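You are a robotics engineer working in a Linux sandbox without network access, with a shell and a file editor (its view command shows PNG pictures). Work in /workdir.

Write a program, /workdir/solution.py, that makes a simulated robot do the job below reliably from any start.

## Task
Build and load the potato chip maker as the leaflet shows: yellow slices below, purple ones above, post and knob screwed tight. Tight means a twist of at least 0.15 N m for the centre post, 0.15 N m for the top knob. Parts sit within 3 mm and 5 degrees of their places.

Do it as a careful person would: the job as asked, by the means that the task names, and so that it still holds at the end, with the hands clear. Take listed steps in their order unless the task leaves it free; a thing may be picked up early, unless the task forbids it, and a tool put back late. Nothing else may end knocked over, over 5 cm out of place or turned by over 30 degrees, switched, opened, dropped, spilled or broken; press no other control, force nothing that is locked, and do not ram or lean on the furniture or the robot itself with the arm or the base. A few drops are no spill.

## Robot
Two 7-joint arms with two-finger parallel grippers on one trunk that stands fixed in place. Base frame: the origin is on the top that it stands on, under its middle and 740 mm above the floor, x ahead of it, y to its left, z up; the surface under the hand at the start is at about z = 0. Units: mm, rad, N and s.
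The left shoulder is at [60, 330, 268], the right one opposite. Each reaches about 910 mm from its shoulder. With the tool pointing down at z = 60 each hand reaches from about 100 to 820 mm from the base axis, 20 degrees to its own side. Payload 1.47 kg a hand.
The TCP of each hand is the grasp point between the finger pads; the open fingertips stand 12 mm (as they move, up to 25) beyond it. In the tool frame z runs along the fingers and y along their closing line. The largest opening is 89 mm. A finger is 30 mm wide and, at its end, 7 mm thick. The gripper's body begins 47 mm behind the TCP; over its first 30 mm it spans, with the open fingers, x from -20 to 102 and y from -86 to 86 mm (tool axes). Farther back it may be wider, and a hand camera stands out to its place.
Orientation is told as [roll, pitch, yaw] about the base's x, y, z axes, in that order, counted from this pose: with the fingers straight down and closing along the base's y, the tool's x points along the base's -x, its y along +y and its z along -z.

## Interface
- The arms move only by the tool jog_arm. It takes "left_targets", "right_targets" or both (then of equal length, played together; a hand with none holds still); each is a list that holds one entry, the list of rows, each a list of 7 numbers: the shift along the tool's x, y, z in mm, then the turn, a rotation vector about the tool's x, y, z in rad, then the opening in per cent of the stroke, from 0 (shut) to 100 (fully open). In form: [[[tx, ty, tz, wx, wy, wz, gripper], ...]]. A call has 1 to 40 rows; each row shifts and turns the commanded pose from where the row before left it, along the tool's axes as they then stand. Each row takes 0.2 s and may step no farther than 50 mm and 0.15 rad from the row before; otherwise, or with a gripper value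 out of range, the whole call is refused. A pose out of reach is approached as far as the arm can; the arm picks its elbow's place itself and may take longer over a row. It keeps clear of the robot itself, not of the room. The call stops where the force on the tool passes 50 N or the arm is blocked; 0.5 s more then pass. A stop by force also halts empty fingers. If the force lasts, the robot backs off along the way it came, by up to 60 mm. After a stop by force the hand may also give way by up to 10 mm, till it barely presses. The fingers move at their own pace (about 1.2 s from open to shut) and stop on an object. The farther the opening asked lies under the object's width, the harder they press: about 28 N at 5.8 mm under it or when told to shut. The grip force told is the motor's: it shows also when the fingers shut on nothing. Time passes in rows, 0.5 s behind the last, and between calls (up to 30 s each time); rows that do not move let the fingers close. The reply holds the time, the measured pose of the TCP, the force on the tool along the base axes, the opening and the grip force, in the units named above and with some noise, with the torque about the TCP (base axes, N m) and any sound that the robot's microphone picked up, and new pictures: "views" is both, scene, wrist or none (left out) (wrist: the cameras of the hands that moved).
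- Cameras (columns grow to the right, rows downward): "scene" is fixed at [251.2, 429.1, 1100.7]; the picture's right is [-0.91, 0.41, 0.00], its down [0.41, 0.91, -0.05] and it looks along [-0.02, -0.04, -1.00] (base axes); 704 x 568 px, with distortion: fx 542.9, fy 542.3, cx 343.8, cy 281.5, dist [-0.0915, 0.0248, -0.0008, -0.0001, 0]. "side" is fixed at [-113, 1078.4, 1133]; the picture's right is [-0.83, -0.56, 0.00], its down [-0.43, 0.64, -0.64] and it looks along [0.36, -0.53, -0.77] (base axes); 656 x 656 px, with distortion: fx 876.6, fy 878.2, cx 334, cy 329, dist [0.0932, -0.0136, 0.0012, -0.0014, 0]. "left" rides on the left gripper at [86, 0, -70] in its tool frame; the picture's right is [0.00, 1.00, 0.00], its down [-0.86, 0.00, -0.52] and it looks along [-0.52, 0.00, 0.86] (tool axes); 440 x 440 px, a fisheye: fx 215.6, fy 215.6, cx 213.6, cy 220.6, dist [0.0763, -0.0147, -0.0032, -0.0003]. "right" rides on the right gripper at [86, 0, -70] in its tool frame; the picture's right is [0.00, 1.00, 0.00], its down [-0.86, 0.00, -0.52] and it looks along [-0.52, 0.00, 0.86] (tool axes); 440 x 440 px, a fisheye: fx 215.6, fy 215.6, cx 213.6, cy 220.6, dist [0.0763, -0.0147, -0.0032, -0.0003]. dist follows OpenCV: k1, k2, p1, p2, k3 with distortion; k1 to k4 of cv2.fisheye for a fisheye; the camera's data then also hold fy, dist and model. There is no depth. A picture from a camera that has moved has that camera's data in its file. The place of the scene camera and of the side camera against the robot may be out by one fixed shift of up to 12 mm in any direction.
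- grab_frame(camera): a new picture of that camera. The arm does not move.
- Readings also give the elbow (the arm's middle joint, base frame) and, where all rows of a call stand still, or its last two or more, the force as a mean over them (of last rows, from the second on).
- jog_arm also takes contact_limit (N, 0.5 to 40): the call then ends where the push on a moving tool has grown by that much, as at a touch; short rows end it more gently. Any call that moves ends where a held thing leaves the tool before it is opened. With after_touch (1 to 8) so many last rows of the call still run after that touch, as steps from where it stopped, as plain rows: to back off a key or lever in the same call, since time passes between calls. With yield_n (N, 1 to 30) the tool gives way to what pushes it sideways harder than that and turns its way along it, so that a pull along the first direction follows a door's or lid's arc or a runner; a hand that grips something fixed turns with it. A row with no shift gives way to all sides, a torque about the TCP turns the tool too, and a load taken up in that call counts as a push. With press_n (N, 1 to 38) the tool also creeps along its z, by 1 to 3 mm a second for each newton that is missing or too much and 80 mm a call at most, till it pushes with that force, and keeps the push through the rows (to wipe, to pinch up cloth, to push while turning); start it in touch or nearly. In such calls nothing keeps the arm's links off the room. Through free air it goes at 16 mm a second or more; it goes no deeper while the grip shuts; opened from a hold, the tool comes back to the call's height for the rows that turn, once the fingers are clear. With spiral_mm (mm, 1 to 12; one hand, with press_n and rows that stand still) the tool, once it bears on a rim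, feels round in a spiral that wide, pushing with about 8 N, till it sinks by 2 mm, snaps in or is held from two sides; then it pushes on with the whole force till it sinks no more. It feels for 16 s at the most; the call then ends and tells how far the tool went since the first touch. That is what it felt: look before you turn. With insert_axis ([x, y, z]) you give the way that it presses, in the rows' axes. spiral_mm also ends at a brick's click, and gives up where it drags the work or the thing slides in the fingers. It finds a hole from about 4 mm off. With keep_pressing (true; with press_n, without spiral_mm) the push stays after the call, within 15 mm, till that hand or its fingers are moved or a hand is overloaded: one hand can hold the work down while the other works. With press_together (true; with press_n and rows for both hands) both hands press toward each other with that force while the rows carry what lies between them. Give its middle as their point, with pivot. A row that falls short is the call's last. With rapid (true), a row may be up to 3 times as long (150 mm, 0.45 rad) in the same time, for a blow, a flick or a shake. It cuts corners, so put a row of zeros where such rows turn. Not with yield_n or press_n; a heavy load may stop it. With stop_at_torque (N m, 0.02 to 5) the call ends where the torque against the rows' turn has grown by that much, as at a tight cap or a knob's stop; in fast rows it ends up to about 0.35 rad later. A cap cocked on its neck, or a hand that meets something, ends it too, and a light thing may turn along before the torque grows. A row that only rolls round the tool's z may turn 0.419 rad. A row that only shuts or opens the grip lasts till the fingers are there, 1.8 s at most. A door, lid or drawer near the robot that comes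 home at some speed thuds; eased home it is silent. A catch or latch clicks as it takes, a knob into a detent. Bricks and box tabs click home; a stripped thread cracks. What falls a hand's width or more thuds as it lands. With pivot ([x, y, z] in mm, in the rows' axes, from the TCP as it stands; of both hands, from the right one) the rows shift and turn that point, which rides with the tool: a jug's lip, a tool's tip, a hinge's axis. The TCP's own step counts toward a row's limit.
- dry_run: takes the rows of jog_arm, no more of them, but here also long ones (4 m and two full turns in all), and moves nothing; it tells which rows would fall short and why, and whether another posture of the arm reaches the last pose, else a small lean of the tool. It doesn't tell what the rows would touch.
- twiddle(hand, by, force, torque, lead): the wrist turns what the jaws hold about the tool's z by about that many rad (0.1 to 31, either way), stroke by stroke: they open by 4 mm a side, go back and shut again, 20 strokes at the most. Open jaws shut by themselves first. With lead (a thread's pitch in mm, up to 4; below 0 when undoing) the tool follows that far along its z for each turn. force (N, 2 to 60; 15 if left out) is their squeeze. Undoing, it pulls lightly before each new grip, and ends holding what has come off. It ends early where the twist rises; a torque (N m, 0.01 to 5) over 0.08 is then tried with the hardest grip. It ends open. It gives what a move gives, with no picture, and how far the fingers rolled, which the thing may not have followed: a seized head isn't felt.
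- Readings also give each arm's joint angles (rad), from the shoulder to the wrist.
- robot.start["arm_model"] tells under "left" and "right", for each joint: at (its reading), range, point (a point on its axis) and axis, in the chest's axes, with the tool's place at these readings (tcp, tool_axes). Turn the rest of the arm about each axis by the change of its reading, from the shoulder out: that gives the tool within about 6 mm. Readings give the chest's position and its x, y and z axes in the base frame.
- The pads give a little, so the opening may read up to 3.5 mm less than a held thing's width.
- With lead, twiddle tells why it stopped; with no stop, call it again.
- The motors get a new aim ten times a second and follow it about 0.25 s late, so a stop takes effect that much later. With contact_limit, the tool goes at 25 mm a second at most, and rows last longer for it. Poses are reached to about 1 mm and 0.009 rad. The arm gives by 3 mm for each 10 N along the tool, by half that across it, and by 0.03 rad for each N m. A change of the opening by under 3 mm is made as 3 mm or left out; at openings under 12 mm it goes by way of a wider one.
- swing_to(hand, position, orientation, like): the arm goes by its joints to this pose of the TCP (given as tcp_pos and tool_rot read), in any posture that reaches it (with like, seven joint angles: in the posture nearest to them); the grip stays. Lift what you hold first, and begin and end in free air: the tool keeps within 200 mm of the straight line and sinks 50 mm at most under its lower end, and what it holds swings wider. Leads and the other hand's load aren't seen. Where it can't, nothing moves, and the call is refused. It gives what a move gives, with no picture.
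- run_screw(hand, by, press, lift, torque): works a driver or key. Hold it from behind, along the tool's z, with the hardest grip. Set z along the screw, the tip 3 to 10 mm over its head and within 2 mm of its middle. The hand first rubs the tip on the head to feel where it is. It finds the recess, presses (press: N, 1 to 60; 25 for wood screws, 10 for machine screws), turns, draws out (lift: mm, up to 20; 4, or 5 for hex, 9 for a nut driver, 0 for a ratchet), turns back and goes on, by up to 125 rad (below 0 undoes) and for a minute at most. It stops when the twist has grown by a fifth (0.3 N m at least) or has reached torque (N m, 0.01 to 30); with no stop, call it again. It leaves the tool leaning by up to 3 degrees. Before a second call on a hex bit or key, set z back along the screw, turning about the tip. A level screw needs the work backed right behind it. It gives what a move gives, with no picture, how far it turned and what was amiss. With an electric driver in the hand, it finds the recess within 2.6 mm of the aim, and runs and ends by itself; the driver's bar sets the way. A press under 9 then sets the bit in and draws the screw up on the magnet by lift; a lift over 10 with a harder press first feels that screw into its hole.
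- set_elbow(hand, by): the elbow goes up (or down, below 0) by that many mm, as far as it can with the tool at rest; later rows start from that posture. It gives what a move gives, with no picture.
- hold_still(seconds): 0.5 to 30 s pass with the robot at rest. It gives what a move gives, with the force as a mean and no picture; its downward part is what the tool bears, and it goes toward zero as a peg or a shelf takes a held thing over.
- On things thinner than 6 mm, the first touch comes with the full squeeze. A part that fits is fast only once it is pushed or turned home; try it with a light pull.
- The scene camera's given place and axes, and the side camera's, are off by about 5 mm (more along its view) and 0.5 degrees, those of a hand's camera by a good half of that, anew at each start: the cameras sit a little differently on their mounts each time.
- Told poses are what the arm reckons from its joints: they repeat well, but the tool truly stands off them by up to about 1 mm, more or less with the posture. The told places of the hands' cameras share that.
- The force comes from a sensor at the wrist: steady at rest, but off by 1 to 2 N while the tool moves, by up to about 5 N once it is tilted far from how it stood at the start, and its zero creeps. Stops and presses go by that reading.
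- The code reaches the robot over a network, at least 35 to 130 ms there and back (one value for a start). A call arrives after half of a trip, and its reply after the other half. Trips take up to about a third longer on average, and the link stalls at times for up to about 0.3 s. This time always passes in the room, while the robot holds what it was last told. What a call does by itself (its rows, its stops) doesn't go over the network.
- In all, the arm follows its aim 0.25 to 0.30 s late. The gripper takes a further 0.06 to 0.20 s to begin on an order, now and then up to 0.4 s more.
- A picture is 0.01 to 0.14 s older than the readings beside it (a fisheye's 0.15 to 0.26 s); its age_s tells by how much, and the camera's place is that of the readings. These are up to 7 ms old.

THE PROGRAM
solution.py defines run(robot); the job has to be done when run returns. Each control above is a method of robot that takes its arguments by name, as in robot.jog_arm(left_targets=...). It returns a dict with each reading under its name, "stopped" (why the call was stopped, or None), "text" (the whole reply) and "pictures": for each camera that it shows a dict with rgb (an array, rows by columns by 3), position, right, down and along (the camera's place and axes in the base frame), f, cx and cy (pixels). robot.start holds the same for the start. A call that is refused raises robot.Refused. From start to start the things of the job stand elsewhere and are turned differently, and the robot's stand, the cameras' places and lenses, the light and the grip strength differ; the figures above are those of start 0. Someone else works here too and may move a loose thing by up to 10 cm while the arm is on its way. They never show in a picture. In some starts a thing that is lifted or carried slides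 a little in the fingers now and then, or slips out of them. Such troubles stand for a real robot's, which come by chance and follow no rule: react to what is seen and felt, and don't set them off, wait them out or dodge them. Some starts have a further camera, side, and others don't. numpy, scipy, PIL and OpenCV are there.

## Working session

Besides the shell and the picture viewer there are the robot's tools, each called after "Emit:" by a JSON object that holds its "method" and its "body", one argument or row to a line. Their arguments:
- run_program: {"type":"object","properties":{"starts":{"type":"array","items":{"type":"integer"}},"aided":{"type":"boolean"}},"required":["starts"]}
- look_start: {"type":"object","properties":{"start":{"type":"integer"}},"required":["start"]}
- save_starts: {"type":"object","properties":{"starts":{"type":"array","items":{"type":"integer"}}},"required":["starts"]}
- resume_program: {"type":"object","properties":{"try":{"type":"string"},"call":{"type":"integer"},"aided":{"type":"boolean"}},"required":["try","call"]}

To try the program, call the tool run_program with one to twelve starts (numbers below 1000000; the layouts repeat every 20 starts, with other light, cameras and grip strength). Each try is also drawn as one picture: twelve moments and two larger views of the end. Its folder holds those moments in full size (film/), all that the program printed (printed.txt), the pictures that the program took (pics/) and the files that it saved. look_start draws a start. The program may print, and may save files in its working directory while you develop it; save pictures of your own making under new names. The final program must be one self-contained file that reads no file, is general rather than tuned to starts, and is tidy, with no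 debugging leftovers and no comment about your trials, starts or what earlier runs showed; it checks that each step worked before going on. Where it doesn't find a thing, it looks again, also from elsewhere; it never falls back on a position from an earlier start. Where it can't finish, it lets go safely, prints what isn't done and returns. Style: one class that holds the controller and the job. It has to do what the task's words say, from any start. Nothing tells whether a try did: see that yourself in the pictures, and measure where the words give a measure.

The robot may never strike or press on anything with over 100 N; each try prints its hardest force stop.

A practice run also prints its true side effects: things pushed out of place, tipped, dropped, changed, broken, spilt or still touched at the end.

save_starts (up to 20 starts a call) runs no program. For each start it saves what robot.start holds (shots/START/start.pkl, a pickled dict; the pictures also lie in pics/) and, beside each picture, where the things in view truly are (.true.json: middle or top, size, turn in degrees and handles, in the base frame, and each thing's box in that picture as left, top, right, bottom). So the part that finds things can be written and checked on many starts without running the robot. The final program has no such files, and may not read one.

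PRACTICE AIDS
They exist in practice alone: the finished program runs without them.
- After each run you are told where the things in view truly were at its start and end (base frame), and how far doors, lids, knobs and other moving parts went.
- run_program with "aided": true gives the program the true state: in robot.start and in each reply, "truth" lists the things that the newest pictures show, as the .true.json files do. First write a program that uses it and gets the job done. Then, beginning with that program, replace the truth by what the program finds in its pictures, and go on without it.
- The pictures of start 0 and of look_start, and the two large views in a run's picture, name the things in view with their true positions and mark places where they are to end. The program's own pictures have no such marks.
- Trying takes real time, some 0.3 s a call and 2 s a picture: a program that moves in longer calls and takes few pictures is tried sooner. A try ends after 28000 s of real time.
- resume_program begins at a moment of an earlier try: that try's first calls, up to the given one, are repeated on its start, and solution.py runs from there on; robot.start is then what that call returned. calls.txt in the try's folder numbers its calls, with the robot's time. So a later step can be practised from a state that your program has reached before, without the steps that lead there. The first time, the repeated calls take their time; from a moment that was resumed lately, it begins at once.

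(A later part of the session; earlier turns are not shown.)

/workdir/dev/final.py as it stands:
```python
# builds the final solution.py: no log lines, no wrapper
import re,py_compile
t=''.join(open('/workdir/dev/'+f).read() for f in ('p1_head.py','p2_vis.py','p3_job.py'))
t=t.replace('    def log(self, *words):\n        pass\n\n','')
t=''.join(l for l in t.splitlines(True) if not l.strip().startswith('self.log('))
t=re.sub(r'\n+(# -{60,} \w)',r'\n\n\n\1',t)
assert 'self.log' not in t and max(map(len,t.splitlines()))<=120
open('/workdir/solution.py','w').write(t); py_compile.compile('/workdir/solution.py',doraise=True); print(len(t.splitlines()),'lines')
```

Emit:
{"method": "run_program", "body": {
  "starts": [308,201,204,207,210,213,216,218],
  "aided": true
}}

```text
start 308: the program ran to its end; ended at 1300 s after 807 calls; force stops 0; side effects: none; picture: runs/045_start308/film.png
truly, at the start (base frame, mm): drip dish middle [330.0, 0.0, 21.0], turned 86.0 degrees; slotted ring middle [234.0, -375.0, 13.0], turned -87.0 degrees; yellow potato slice middle [245.0, 340.0, 28.0], turned -82.0 degrees; yellow potato slice middle [288.0, 346.0, 28.0], turned -82.0 degrees; yellow potato slice middle [332.0, 352.0, 28.0], turned -82.0 degrees; yellow potato slice middle [376.0, 358.0, 28.0], turned -82.0 degrees; yellow potato slice middle [419.0, 364.0, 28.0], turned -82.0 degrees; yellow potato slice middle [463.0, 370.0, 28.0], turned -82.0 degrees; slotted ring middle [380.0, -278.0, 13.0], turned -87.0 degrees; purple potato slice middle [234.0, 419.0, 28.0], turned -82.0 degrees; purple potato slice middle [278.0, 425.0, 28.0], turned -82.0 degrees; purple potato slice middle [321.0, 431.0, 28.0], turned -82.0 degrees; purple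 potato slice middle [365.0, 437.0, 28.0], turned -82.0 degrees; purple potato slice middle [408.0, 443.0, 28.0], turned -82.0 degrees; purple potato slice middle [452.0, 449.0, 28.0], turned -82.0 degrees; centre post middle [401.0, -407.0, 49.0], turned 93.0 degrees
truly, at the end (base frame, mm): drip dish middle [329.0, 1.0, 21.0], turned 87.0 degrees; slotted ring middle [330.0, 1.0, 19.0], turned -20.0 degrees; yellow potato slice middle [377.0, -17.0, 35.0], turned 160.0 degrees; yellow potato slice middle [366.0, 35.0, 35.0], turned 39.0 degrees; yellow potato slice middle [292.0, -31.0, 35.0], turned -140.0 degrees; yellow potato slice middle [321.0, 51.0, 35.0], turned -80.0 degrees; yellow potato slice middle [282.0, 19.0, 35.0], turned -20.0 degrees; yellow potato slice middle [338.0, -48.0, 35.0], turned 100.0 degrees; slotted ring middle [329.0, 1.0, 95.0], turned -19.0 degrees; purple potato slice middle [337.0, -46.0, 111.0], turned 101.0 degrees; purple potato slice middle [378.0, -15.0, 111.0], turned 161.0 degrees; purple potato slice middle [291.0, -32.0, 111.0], turned 41.0 degrees; purple potato slice middle [368.0, 35.0, 111.0], turned -139.0 degrees; purple potato slice middle [282.0, 17.0, 111.0], turned 161.0 degrees; purple potato slice middle [319.0, 51.0, 111.0], turned 102.0 degrees; centre post middle [329.0, 1.0, 72.0], turned 144.0 degrees
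Setback: the yellow slice slipped out of the fingers.
Setback: the fingers missed the slice's rim.
Setback: the yellow slice slipped out of the fingers.
Setback: the yellow slice slipped out of the fingers.
Setback: the purple slice slipped out of the fingers.
Setback: the purple slice slipped out of the fingers.

start 201: the program ran to its end; ended at 1092 s after 722 calls; force stops 0; side effects: none; picture: runs/045_start201/film.png
truly, at the start (base frame, mm): drip dish middle [347.0, 353.0, 21.0], turned 86.0 degrees; slotted ring middle [247.0, -131.0, 13.0], turned -84.0 degrees; yellow potato slice middle [213.0, 646.0, 28.0], turned -104.0 degrees; yellow potato slice middle [255.0, 636.0, 28.0], turned -104.0 degrees; yellow potato slice middle [298.0, 625.0, 28.0], turned -104.0 degrees; yellow potato slice middle [341.0, 614.0, 28.0], turned -104.0 degrees; yellow potato slice middle [383.0, 603.0, 28.0], turned -104.0 degrees; yellow potato slice middle [426.0, 593.0, 28.0], turned -104.0 degrees; slotted ring middle [387.0, -26.0, 13.0], turned -84.0 degrees; purple potato slice middle [232.0, 724.0, 28.0], turned -104.0 degrees; purple potato slice middle [275.0, 713.0, 28.0], turned -104.0 degrees; purple potato slice middle [318.0, 702.0, 28.0], turned -104.0 degrees; purple potato slice middle [360.0, 692.0, 28.0], turned -104.0 degrees; purple potato slice middle [403.0, 681.0, 28.0], turned -104.0 degrees; purple potato slice middle [446.0, 670.0, 28.0], turned -104.0 degrees; centre post middle [415.0, -154.0, 49.0], turned 96.0 degrees
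truly, at the end (base frame, mm): drip dish middle [346.0, 354.0, 21.0], turned 87.0 degrees; slotted ring middle [347.0, 354.0, 19.0], turned -23.0 degrees; yellow potato slice middle [393.0, 335.0, 35.0], turned 157.0 degrees; yellow potato slice middle [387.0, 384.0, 35.0], turned -143.0 degrees; yellow potato slice middle [341.0, 404.0, 35.0], turned -82.0 degrees; yellow potato slice middle [308.0, 324.0, 35.0], turned -143.0 degrees; yellow potato slice middle [353.0, 303.0, 35.0], turned 97.0 degrees; yellow potato slice middle [301.0, 375.0, 35.0], turned 157.0 degrees; slotted ring middle [347.0, 354.0, 95.0], turned -25.0 degrees; purple potato slice middle [394.0, 332.0, 111.0], turned 155.0 degrees; purple potato slice middle [388.0, 383.0, 111.0], turned -145.0 degrees; purple potato slice middle [342.0, 403.0, 111.0], turned -85.0 degrees; purple potato slice middle [307.0, 326.0, 111.0], turned -145.0 degrees; purple potato slice middle [351.0, 305.0, 111.0], turned 95.0 degrees; purple potato slice middle [301.0, 375.0, 111.0], turned 155.0 degrees; centre post middle [346.0, 354.0, 72.0], turned 149.0 degrees
Setback: the yellow slice slipped out of the fingers.
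Setback: the yellow slice slipped out of the fingers.
Setback: the upper ring has turned on its stud.
Setback: the purple slice slipped out of the fingers.
Setback: the purple slice slipped out of the fingers.

start 204: the program ran to its end; ended at 1133 s after 729 calls; force stops 0; side effects: none; picture: runs/045_start204/film.png
truly, at the start (base frame, mm): drip dish middle [342.0, 1.0, 21.0], turned -159.0 degrees; slotted ring middle [269.0, -412.0, 13.0], turned -92.0 degrees; yellow potato slice middle [224.0, 361.0, 28.0], turned -108.0 degrees; yellow potato slice middle [266.0, 347.0, 28.0], turned -108.0 degrees; yellow potato slice middle [308.0, 334.0, 28.0], turned -108.0 degrees; yellow potato slice middle [350.0, 321.0, 28.0], turned -108.0 degrees; yellow potato slice middle [392.0, 307.0, 28.0], turned -108.0 degrees; yellow potato slice middle [433.0, 294.0, 28.0], turned -108.0 degrees; slotted ring middle [422.0, -327.0, 13.0], turned -92.0 degrees; purple potato slice middle [248.0, 437.0, 28.0], turned -108.0 degrees; purple potato slice middle [290.0, 424.0, 28.0], turned -108.0 degrees; purple potato slice middle [332.0, 410.0, 28.0], turned -108.0 degrees; purple potato slice middle [374.0, 397.0, 28.0], turned -108.0 degrees; purple potato slice middle [416.0, 383.0, 28.0], turned -108.0 degrees; purple potato slice middle [458.0, 370.0, 28.0], turned -108.0 degrees; centre post middle [432.0, -458.0, 49.0], turned 88.0 degrees
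truly, at the end (base frame, mm): drip dish middle [341.0, 2.0, 21.0], turned -158.0 degrees; slotted ring middle [341.0, 2.0, 95.0], turned -14.0 degrees; yellow potato slice middle [352.0, -46.0, 35.0], turned 103.0 degrees; yellow potato slice middle [387.0, -13.0, 35.0], turned 163.0 degrees; yellow potato slice middle [379.0, 36.0, 35.0], turned -137.0 degrees; yellow potato slice middle [295.0, 15.0, 35.0], turned 163.0 degrees; yellow potato slice middle [329.0, 51.0, 35.0], turned 103.0 degrees; yellow potato slice middle [304.0, -34.0, 35.0], turned -138.0 degrees; slotted ring middle [341.0, 1.0, 19.0], turned -17.0 degrees; purple potato slice middle [354.0, -47.0, 111.0], turned 106.0 degrees; purple potato slice middle [390.0, -11.0, 111.0], turned 166.0 degrees; purple potato slice middle [305.0, -36.0, 111.0], turned 46.0 degrees; purple potato slice middle [376.0, 38.0, 111.0], turned -134.0 degrees; purple potato slice middle [294.0, 13.0, 111.0], turned 166.0 degrees; purple potato slice middle [327.0, 49.0, 111.0], turned 105.0 degrees; centre post middle [341.0, 2.0, 72.0], turned 172.0 degrees
Setback: the yellow slice slipped out of the fingers.
Setback: the yellow slice slipped out of the fingers.
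Setback: the purple slice slipped out of the fingers.
Setback: the purple slice slipped out of the fingers.

start 207: the program ran to its end; ended at 1077 s after 667 calls; force stops 0; side effects: none; picture: runs/045_start207/film.png
truly, at the start (base frame, mm): drip dish middle [338.0, -75.0, 21.0], turned -14.0 degrees; slotted ring middle [259.0, -514.0, 13.0], turned -85.0 degrees; yellow potato slice middle [215.0, 209.0, 28.0], turned -83.0 degrees; yellow potato slice middle [259.0, 215.0, 28.0], turned -83.0 degrees; yellow potato slice middle [302.0, 220.0, 28.0], turned -83.0 degrees; yellow potato slice middle [346.0, 225.0, 28.0], turned -83.0 degrees; yellow potato slice middle [390.0, 231.0, 28.0], turned -83.0 degrees; yellow potato slice middle [433.0, 236.0, 28.0], turned -83.0 degrees; slotted ring middle [401.0, -412.0, 13.0], turned -85.0 degrees; purple potato slice middle [205.0, 288.0, 28.0], turned -83.0 degrees; purple potato slice middle [249.0, 294.0, 28.0], turned -83.0 degrees; purple potato slice middle [292.0, 299.0, 28.0], turned -83.0 degrees; purple potato slice middle [336.0, 305.0, 28.0], turned -83.0 degrees; purple potato slice middle [380.0, 310.0, 28.0], turned -83.0 degrees; purple potato slice middle [423.0, 316.0, 28.0], turned -83.0 degrees; centre post middle [427.0, -540.0, 49.0], turned 95.0 degrees
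truly, at the end (base frame, mm): drip dish middle [337.0, -74.0, 21.0], turned -15.0 degrees; slotted ring middle [337.0, -74.0, 19.0], turned 34.0 degrees; yellow potato slice middle [341.0, -124.0, 35.0], turned -86.0 degrees; yellow potato slice middle [380.0, -94.0, 35.0], turned -26.0 degrees; yellow potato slice middle [295.0, -101.0, 35.0], turned 34.0 degrees; yellow potato slice middle [377.0, -46.0, 35.0], turned 33.0 degrees; yellow potato slice middle [292.0, -52.0, 35.0], turned -26.0 degrees; yellow potato slice middle [333.0, -24.0, 35.0], turned -86.0 degrees; slotted ring middle [338.0, -74.0, 95.0], turned -25.0 degrees; purple potato slice middle [384.0, -95.0, 111.0], turned 155.0 degrees; purple potato slice middle [342.0, -122.0, 111.0], turned -85.0 degrees; purple potato slice middle [378.0, -46.0, 111.0], turned 34.0 degrees; purple potato slice middle [291.0, -51.0, 111.0], turned -25.0 degrees; purple potato slice middle [298.0, -101.0, 111.0], turned -145.0 degrees; purple potato slice middle [334.0, -24.0, 111.0], turned -85.0 degrees; top knob middle [337.0, -74.0, 118.0], turned 148.0 degrees
Setback: the yellow slice slipped out of the fingers.
Setback: the yellow slice slipped out of the fingers.
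Setback: the purple slice slipped out of the fingers.
Setback: the purple slice slipped out of the fingers.

start 210: the program ran to its end; ended at 1081 s after 697 calls; force stops 0; side effects: none; picture: runs/045_start210/film.png
truly, at the start (base frame, mm): drip dish middle [288.0, 358.0, 21.0], turned 31.0 degrees; slotted ring middle [177.0, -52.0, 13.0], turned -92.0 degrees; yellow potato slice middle [165.0, 613.0, 28.0], turned -89.0 degrees; yellow potato slice middle [209.0, 614.0, 28.0], turned -89.0 degrees; yellow potato slice middle [253.0, 615.0, 28.0], turned -89.0 degrees; yellow potato slice middle [297.0, 615.0, 28.0], turned -89.0 degrees; yellow potato slice middle [341.0, 616.0, 28.0], turned -89.0 degrees; yellow potato slice middle [385.0, 617.0, 28.0], turned -89.0 degrees; slotted ring middle [331.0, 32.0, 13.0], turned -92.0 degrees; purple potato slice middle [164.0, 693.0, 28.0], turned -89.0 degrees; purple potato slice middle [208.0, 694.0, 28.0], turned -89.0 degrees; purple potato slice middle [252.0, 695.0, 28.0], turned -89.0 degrees; purple potato slice middle [296.0, 695.0, 28.0], turned -89.0 degrees; purple potato slice middle [340.0, 696.0, 28.0], turned -89.0 degrees; purple potato slice middle [384.0, 697.0, 28.0], turned -89.0 degrees; centre post middle [340.0, -99.0, 49.0], turned 88.0 degrees
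truly, at the end (base frame, mm): drip dish middle [288.0, 359.0, 21.0], turned 31.0 degrees; slotted ring middle [289.0, 359.0, 95.0], turned -83.0 degrees; yellow potato slice middle [336.0, 339.0, 35.0], turned 157.0 degrees; yellow potato slice middle [330.0, 389.0, 35.0], turned -143.0 degrees; yellow potato slice middle [296.0, 308.0, 35.0], turned 97.0 degrees; yellow potato slice middle [283.0, 409.0, 35.0], turned -83.0 degrees; yellow potato slice middle [247.0, 328.0, 35.0], turned 37.0 degrees; yellow potato slice middle [244.0, 377.0, 35.0], turned 156.0 degrees; slotted ring middle [289.0, 359.0, 19.0], turned -23.0 degrees; purple potato slice middle [335.0, 340.0, 111.0], turned 157.0 degrees; purple potato slice middle [329.0, 389.0, 111.0], turned -143.0 degrees; purple potato slice middle [296.0, 308.0, 111.0], turned 98.0 degrees; purple potato slice middle [282.0, 409.0, 111.0], turned -83.0 degrees; purple potato slice middle [249.0, 328.0, 111.0], turned -143.0 degrees; purple potato slice middle [244.0, 379.0, 111.0], turned 157.0 degrees; centre post middle [288.0, 359.0, 72.0], turned 139.0 degrees
Setback: the yellow slice slipped out of the fingers.
Setback: the yellow slice slipped out of the fingers.
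Setback: it found no way there; nothing moved.
Setback: it found no way there; nothing moved.
Setback: the purple slice slipped out of the fingers.
Setback: the purple slice slipped out of the fingers.

start 213: the program ran to its end; ended at 1228 s after 752 calls; force stops 0; side effects: none; picture: runs/045_start213/film.png
truly, at the start (base frame, mm): drip dish middle [332.0, 117.0, 21.0], turned -17.0 degrees; slotted ring middle [226.0, -305.0, 13.0], turned -91.0 degrees; yellow potato slice middle [230.0, 372.0, 28.0], turned -75.0 degrees; yellow potato slice middle [273.0, 384.0, 28.0], turned -75.0 degrees; yellow potato slice middle [315.0, 395.0, 28.0], turned -75.0 degrees; yellow potato slice middle [358.0, 406.0, 28.0], turned -75.0 degrees; yellow potato slice middle [400.0, 418.0, 28.0], turned -75.0 degrees; yellow potato slice middle [443.0, 429.0, 28.0], turned -75.0 degrees; slotted ring middle [378.0, -218.0, 13.0], turned -91.0 degrees; purple potato slice middle [210.0, 450.0, 28.0], turned -75.0 degrees; purple potato slice middle [252.0, 461.0, 28.0], turned -75.0 degrees; purple potato slice middle [295.0, 472.0, 28.0], turned -75.0 degrees; purple potato slice middle [337.0, 484.0, 28.0], turned -75.0 degrees; purple potato slice middle [380.0, 495.0, 28.0], turned -75.0 degrees; purple potato slice middle [422.0, 506.0, 28.0], turned -75.0 degrees; centre post middle [390.0, -348.0, 49.0], turned 89.0 degrees
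truly, at the end (base frame, mm): drip dish middle [332.0, 115.0, 21.0], turned -17.0 degrees; slotted ring middle [332.0, 114.0, 19.0], turned -67.0 degrees; yellow potato slice middle [382.0, 109.0, 35.0], turned 174.0 degrees; yellow potato slice middle [301.0, 73.0, 35.0], turned -127.0 degrees; yellow potato slice middle [362.0, 154.0, 35.0], turned 53.0 degrees; yellow potato slice middle [282.0, 121.0, 35.0], turned -7.0 degrees; yellow potato slice middle [352.0, 68.0, 35.0], turned -66.0 degrees; yellow potato slice middle [314.0, 159.0, 35.0], turned -67.0 degrees; slotted ring middle [332.0, 114.0, 95.0], turned -66.0 degrees; purple potato slice middle [353.0, 67.0, 111.0], turned 113.0 degrees; purple potato slice middle [383.0, 109.0, 111.0], turned 173.0 degrees; purple potato slice middle [362.0, 156.0, 111.0], turned -127.0 degrees; purple potato slice middle [284.0, 120.0, 111.0], turned 173.0 degrees; purple potato slice middle [303.0, 76.0, 111.0], turned 54.0 degrees; purple potato slice middle [312.0, 160.0, 111.0], turned 113.0 degrees; centre post middle [332.0, 115.0, 72.0], turned 140.0 degrees
Setback: the yellow slice slipped out of the fingers.
Setback: the yellow slice slipped out of the fingers.
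Setback: the fingers missed the slice's rim.
Setback: the purple slice slipped out of the fingers.
Setback: the purple slice slipped out of the fingers.

start 216: the program ran to its end; ended at 1064 s after 694 calls; force stops 0; side effects: none; picture: runs/045_start216/film.png
truly, at the start (base frame, mm): drip dish middle [285.0, 307.0, 21.0], turned -11.0 degrees; slotted ring middle [167.0, -130.0, 13.0], turned -88.0 degrees; yellow potato slice middle [179.0, 522.0, 28.0], turned -81.0 degrees; yellow potato slice middle [222.0, 529.0, 28.0], turned -81.0 degrees; yellow potato slice middle [265.0, 536.0, 28.0], turned -81.0 degrees; yellow potato slice middle [309.0, 543.0, 28.0], turned -81.0 degrees; yellow potato slice middle [352.0, 550.0, 28.0], turned -81.0 degrees; yellow potato slice middle [396.0, 557.0, 28.0], turned -81.0 degrees; slotted ring middle [315.0, -36.0, 13.0], turned -88.0 degrees; purple potato slice middle [166.0, 601.0, 28.0], turned -81.0 degrees; purple potato slice middle [209.0, 608.0, 28.0], turned -81.0 degrees; purple potato slice middle [253.0, 615.0, 28.0], turned -81.0 degrees; purple potato slice middle [296.0, 622.0, 28.0], turned -81.0 degrees; purple potato slice middle [340.0, 629.0, 28.0], turned -81.0 degrees; purple potato slice middle [383.0, 636.0, 28.0], turned -81.0 degrees; centre post middle [334.0, -165.0, 49.0], turned 92.0 degrees
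truly, at the end (base frame, mm): drip dish middle [285.0, 308.0, 21.0], turned -12.0 degrees; slotted ring middle [286.0, 308.0, 19.0], turned -97.0 degrees; yellow potato slice middle [327.0, 278.0, 35.0], turned 143.0 degrees; yellow potato slice middle [333.0, 329.0, 35.0], turned -157.0 degrees; yellow potato slice middle [292.0, 359.0, 35.0], turned -97.0 degrees; yellow potato slice middle [244.0, 339.0, 35.0], turned 143.0 degrees; yellow potato slice middle [238.0, 289.0, 35.0], turned 23.0 degrees; yellow potato slice middle [279.0, 257.0, 35.0], turned -97.0 degrees; slotted ring middle [285.0, 309.0, 95.0], turned -35.0 degrees; purple potato slice middle [327.0, 280.0, 111.0], turned 144.0 degrees; purple potato slice middle [331.0, 330.0, 111.0], turned -155.0 degrees; purple potato slice middle [289.0, 359.0, 111.0], turned -95.0 degrees; purple potato slice middle [240.0, 288.0, 111.0], turned -155.0 degrees; purple potato slice middle [280.0, 259.0, 111.0], turned 85.0 degrees; purple potato slice middle [244.0, 337.0, 111.0], turned 145.0 degrees; centre post middle [285.0, 308.0, 72.0], turned 142.0 degrees
Setback: the yellow slice slipped out of the fingers.
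Setback: the yellow slice slipped out of the fingers.
Setback: the purple slice slipped out of the fingers.
Setback: the purple slice slipped out of the fingers.

start 218: the program ran to its end; ended at 1146 s after 702 calls; force stops 0; side effects: none; picture: runs/045_start218/film.png
truly, at the start (base frame, mm): drip dish middle [343.0, 99.0, 21.0], turned 169.0 degrees; slotted ring middle [255.0, -406.0, 13.0], turned -92.0 degrees; yellow potato slice middle [244.0, 330.0, 28.0], turned -86.0 degrees; yellow potato slice middle [288.0, 333.0, 28.0], turned -86.0 degrees; yellow potato slice middle [332.0, 337.0, 28.0], turned -86.0 degrees; yellow potato slice middle [375.0, 340.0, 28.0], turned -86.0 degrees; yellow potato slice middle [419.0, 343.0, 28.0], turned -86.0 degrees; yellow potato slice middle [463.0, 347.0, 28.0], turned -86.0 degrees; slotted ring middle [407.0, -321.0, 13.0], turned -92.0 degrees; purple potato slice middle [238.0, 410.0, 28.0], turned -86.0 degrees; purple potato slice middle [282.0, 413.0, 28.0], turned -86.0 degrees; purple potato slice middle [326.0, 417.0, 28.0], turned -86.0 degrees; purple potato slice middle [369.0, 420.0, 28.0], turned -86.0 degrees; purple potato slice middle [413.0, 423.0, 28.0], turned -86.0 degrees; purple potato slice middle [457.0, 426.0, 28.0], turned -86.0 degrees; centre post middle [418.0, -451.0, 49.0], turned 88.0 degrees
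truly, at the end (base frame, mm): drip dish middle [343.0, 98.0, 21.0], turned 172.0 degrees; slotted ring middle [342.0, 98.0, 19.0], turned -7.0 degrees; yellow potato slice middle [393.0, 92.0, 35.0], turned 173.0 degrees; yellow potato slice middle [362.0, 52.0, 35.0], turned -67.0 degrees; yellow potato slice middle [371.0, 137.0, 35.0], turned 54.0 degrees; yellow potato slice middle [324.0, 144.0, 35.0], turned -67.0 degrees; yellow potato slice middle [293.0, 105.0, 35.0], turned -7.0 degrees; yellow potato slice middle [313.0, 58.0, 35.0], turned 53.0 degrees; slotted ring middle [342.0, 99.0, 95.0], turned -5.0 degrees; purple potato slice middle [363.0, 55.0, 111.0], turned 115.0 degrees; purple potato slice middle [393.0, 94.0, 111.0], turned 175.0 degrees; purple potato slice middle [313.0, 57.0, 111.0], turned 55.0 degrees; purple potato slice middle [371.0, 140.0, 111.0], turned -125.0 degrees; purple potato slice middle [292.0, 104.0, 111.0], turned 175.0 degrees; purple potato slice middle [321.0, 145.0, 111.0], turned 114.0 degrees; centre post middle [343.0, 98.0, 72.0], turned 172.0 degrees
Setback: the yellow slice slipped out of the fingers.
Setback: the yellow slice slipped out of the fingers.
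Setback: the purple slice slipped out of the fingers.
Setback: the purple slice slipped out of the fingers.
```

```bash
cd /workdir/dev; python3 final.py; cp ../solution.py final_v2.py; python3 -m pyflakes ../solution.py 2>&1 | head; grep -nE "open\(|pickle|truth|dev_|\.log\(|sleep|print\(" ../solution.py; grep -c "^class " ../solution.py; diff final_v1.py final_v2.py
```

```text
1541 lines
python3.13: No module named pyflakes
173:             "dark": -0.2 * np.log(total)}
1508:                print(f"Setback: {trouble}.")
1537:                print(f"Not done: {', '.join(name for name, _, _ in steps)}.")
1
734a735,736
>     elif abs(normal[2]) > 0.94:  # it lies flat, where only level fingertips catch its rim
>         normal, leans = UP, (0,)
766a769
>         self.spent = []                 # the grasps that have not got hold of a fallen thing
1098,1099c1101,1103
<             seen = best(fit([view], outline, raised(pads, -drop), [2, 0.2, 2, 0.01, 0.05, 0], (8, 5, 3, 2))
<                         for drop in (0, 6, 12))
---
>             play = 0.0 if held.kind in COLOURS else 2.0  # a slice's rim is held by the very fingertips
>             seen = best(fit([view], outline, raised(pads, -drop), [2, 0.2, play, 0.01, 0.05, 0], (8, 5, 3, 2))
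>                         for drop in {0, 3 * play, 6 * play})
1185c1189
<     def find_stray(self, kind):
---
>     def find_stray(self, kind, first_sight=True):
1210a1215,1216
>                 if first_sight and flat(fits[0].pose[0] - near) > 100:
>                     return self.find_stray(kind, first_sight=False)
1216,1217d1221
<         clutter, options = self.clutter(), fallen_grasps(kind, pose)
< 
1219,1221c1223,1230
<             above, beside = (in_the_way(raised(tool, by), max(width + 6, 22), clutter) for by in (30, 0))
<             return np.inf if above else 2 * np.sqrt(beside) + width / 10 + 2 * (thing[1][:, 2] @ tool[1][:, 0] > 0.3)
< 
---
>             above, beside = (in_the_way(raised(tool, by), max(width + 6, 22), clutter) for by in (30, 2))
>             toward_camera = thing[1][:, 2] @ tool[1][:, 0] > 0.3
>             repeats = sum(max(tool[1][:, 0] @ axes[:, 0], 0) for _, axes in self.spent)
>             return np.inf if above else 2 * np.sqrt(beside) + width / 10 + 2 * toward_camera + 2 * repeats
> 
>         clutter = self.clutter()
>         ground = max(clutter[np.linalg.norm(clutter - pose[0], axis=1) < 7, 2], default=0.0)
>         options = fallen_grasps(kind, raised(pose, max(ground + SLICE_T / 2 - pose[0][2], 0)))
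1224a1234
>         self.spent.append(tool)
1231,1232c1241,1254
<             return
<         self.settle(hand, raised(tool, 35))
---
>         else:
>             self.settle(hand, raised(tool, 35))
>             if kind in COLOURS:
>                 thing = self.pinch_rim(hand, kind, thing, tool)
>             else:
>                 self.touch_down(hand, kind, tool)
>                 self.set_fingers(hand, 0.0)
>             self.take_hold(hand, kind, thing, width)
>             self.rise(hand, 45)
>             self.inspect_hold(self.look(hand))
>         self.spent.clear()
> 
>     def touch_down(self, hand, kind, tool):
>         """Lowers the open fingers round a lying thing until they touch what it lies on."""
1238,1256c1260,1275
<         if kind in COLOURS:
<             self.pinch_rim(hand)
<         else:
<             self.set_fingers(hand, 0.0)
<         self.take_hold(hand, kind, thing, width)
<         self.rise(hand, 45)
<         self.inspect_hold(self.look(hand))
< 
<     def pinch_rim(self, hand):
<         """Closes on a slice's rim, a little more each time, since a firm squeeze there spoils it."""
<         self.rise(hand, tip_length(2 * SLICE_R - 2) - tip_length(self.width(hand)))
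<         for opening in 2 * SLICE_R - np.arange(1.8, 6, 0.5):
<             forces = []
<             for _ in range(3):
<                 self.set_fingers(hand, opening)
<                 forces.append(self.state[hand + "_gripper_force"])
<             if np.mean(forces) > 1.4:
<                 return
<             self.set_fingers(hand, 2 * SLICE_R + 3)
---
> 
>     def pinch_rim(self, hand, colour, pose, tool):
>         """Lifts a slice a little by its rim, lightly since a firm squeeze there breaks it; gives its pose."""
>         for opening in 2 * SLICE_R - np.array([0.7, 0.9, 0.9, 0.9, 1.3]):
>             self.touch_down(hand, colour, tool)
>             self.rise(hand, tip_length(opening) - tip_length(self.width(hand)) + 0.3)
>             self.set_fingers(hand, opening)
>             lift = 8 + self.feel(hand, raised(self.tool(hand), 8), 5)
>             view = self.look(hand)
>             lying, lifted = (fit([view], solid_outline(colour), raised(pose, by), [1, 1, 1, 0.05, 0, 0], (4, 3, 2))
>                              for by in (0, lift))
>             if lifted.match > lying.match + 0.1:
>                 return lifted.pose
>             self.set_fingers(hand, 2 * SLICE_R + 6)
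>             if lying.match < 0.4:
>                 break
1268a1288,1289
>         if kind in COLOURS:  # the closing fingers are to push it into the other hand rather than out of it
>             thing = thing[0] - 2 * axes[:, 2], thing[1]
1332a1354,1356
>     def slot_grasps(self, tier, k):
>         return grasps(COLOURS[tier], self.slot(tier, k), SLICE_GRIP.leans[:5])
> 
1335,1337c1359,1360
<         tools = grasps(COLOURS[tier], self.slot(tier, k), SLICE_GRIP.leans[:5])
<         index = self.easiest(tools, (hand,))[1]
<         self.go(hand, raised(tools[index], 50))
---
>         index = self.easiest(self.slot_grasps(tier, k), (hand,))[1]
>         self.go(hand, raised(self.slot_grasps(tier, k)[index], 50))
1340c1363
<         return view, grasps(COLOURS[tier], self.slot(tier, k))[index]
---
>         return view, self.slot_grasps(tier, k)[index]
1345a1369
>         empty = [k for k in empty if np.isfinite(self.strain(hand, self.slot_grasps(tier, k)).min())] or empty
1471c1495
<             elif not carries and slant(-tool[1][:, 2]) > 0.5:
---
>             elif not carries and slant(-tool[1][:, 2]) > 0.5 and np.linalg.norm(tool[0] - MEETING) < 80:
```

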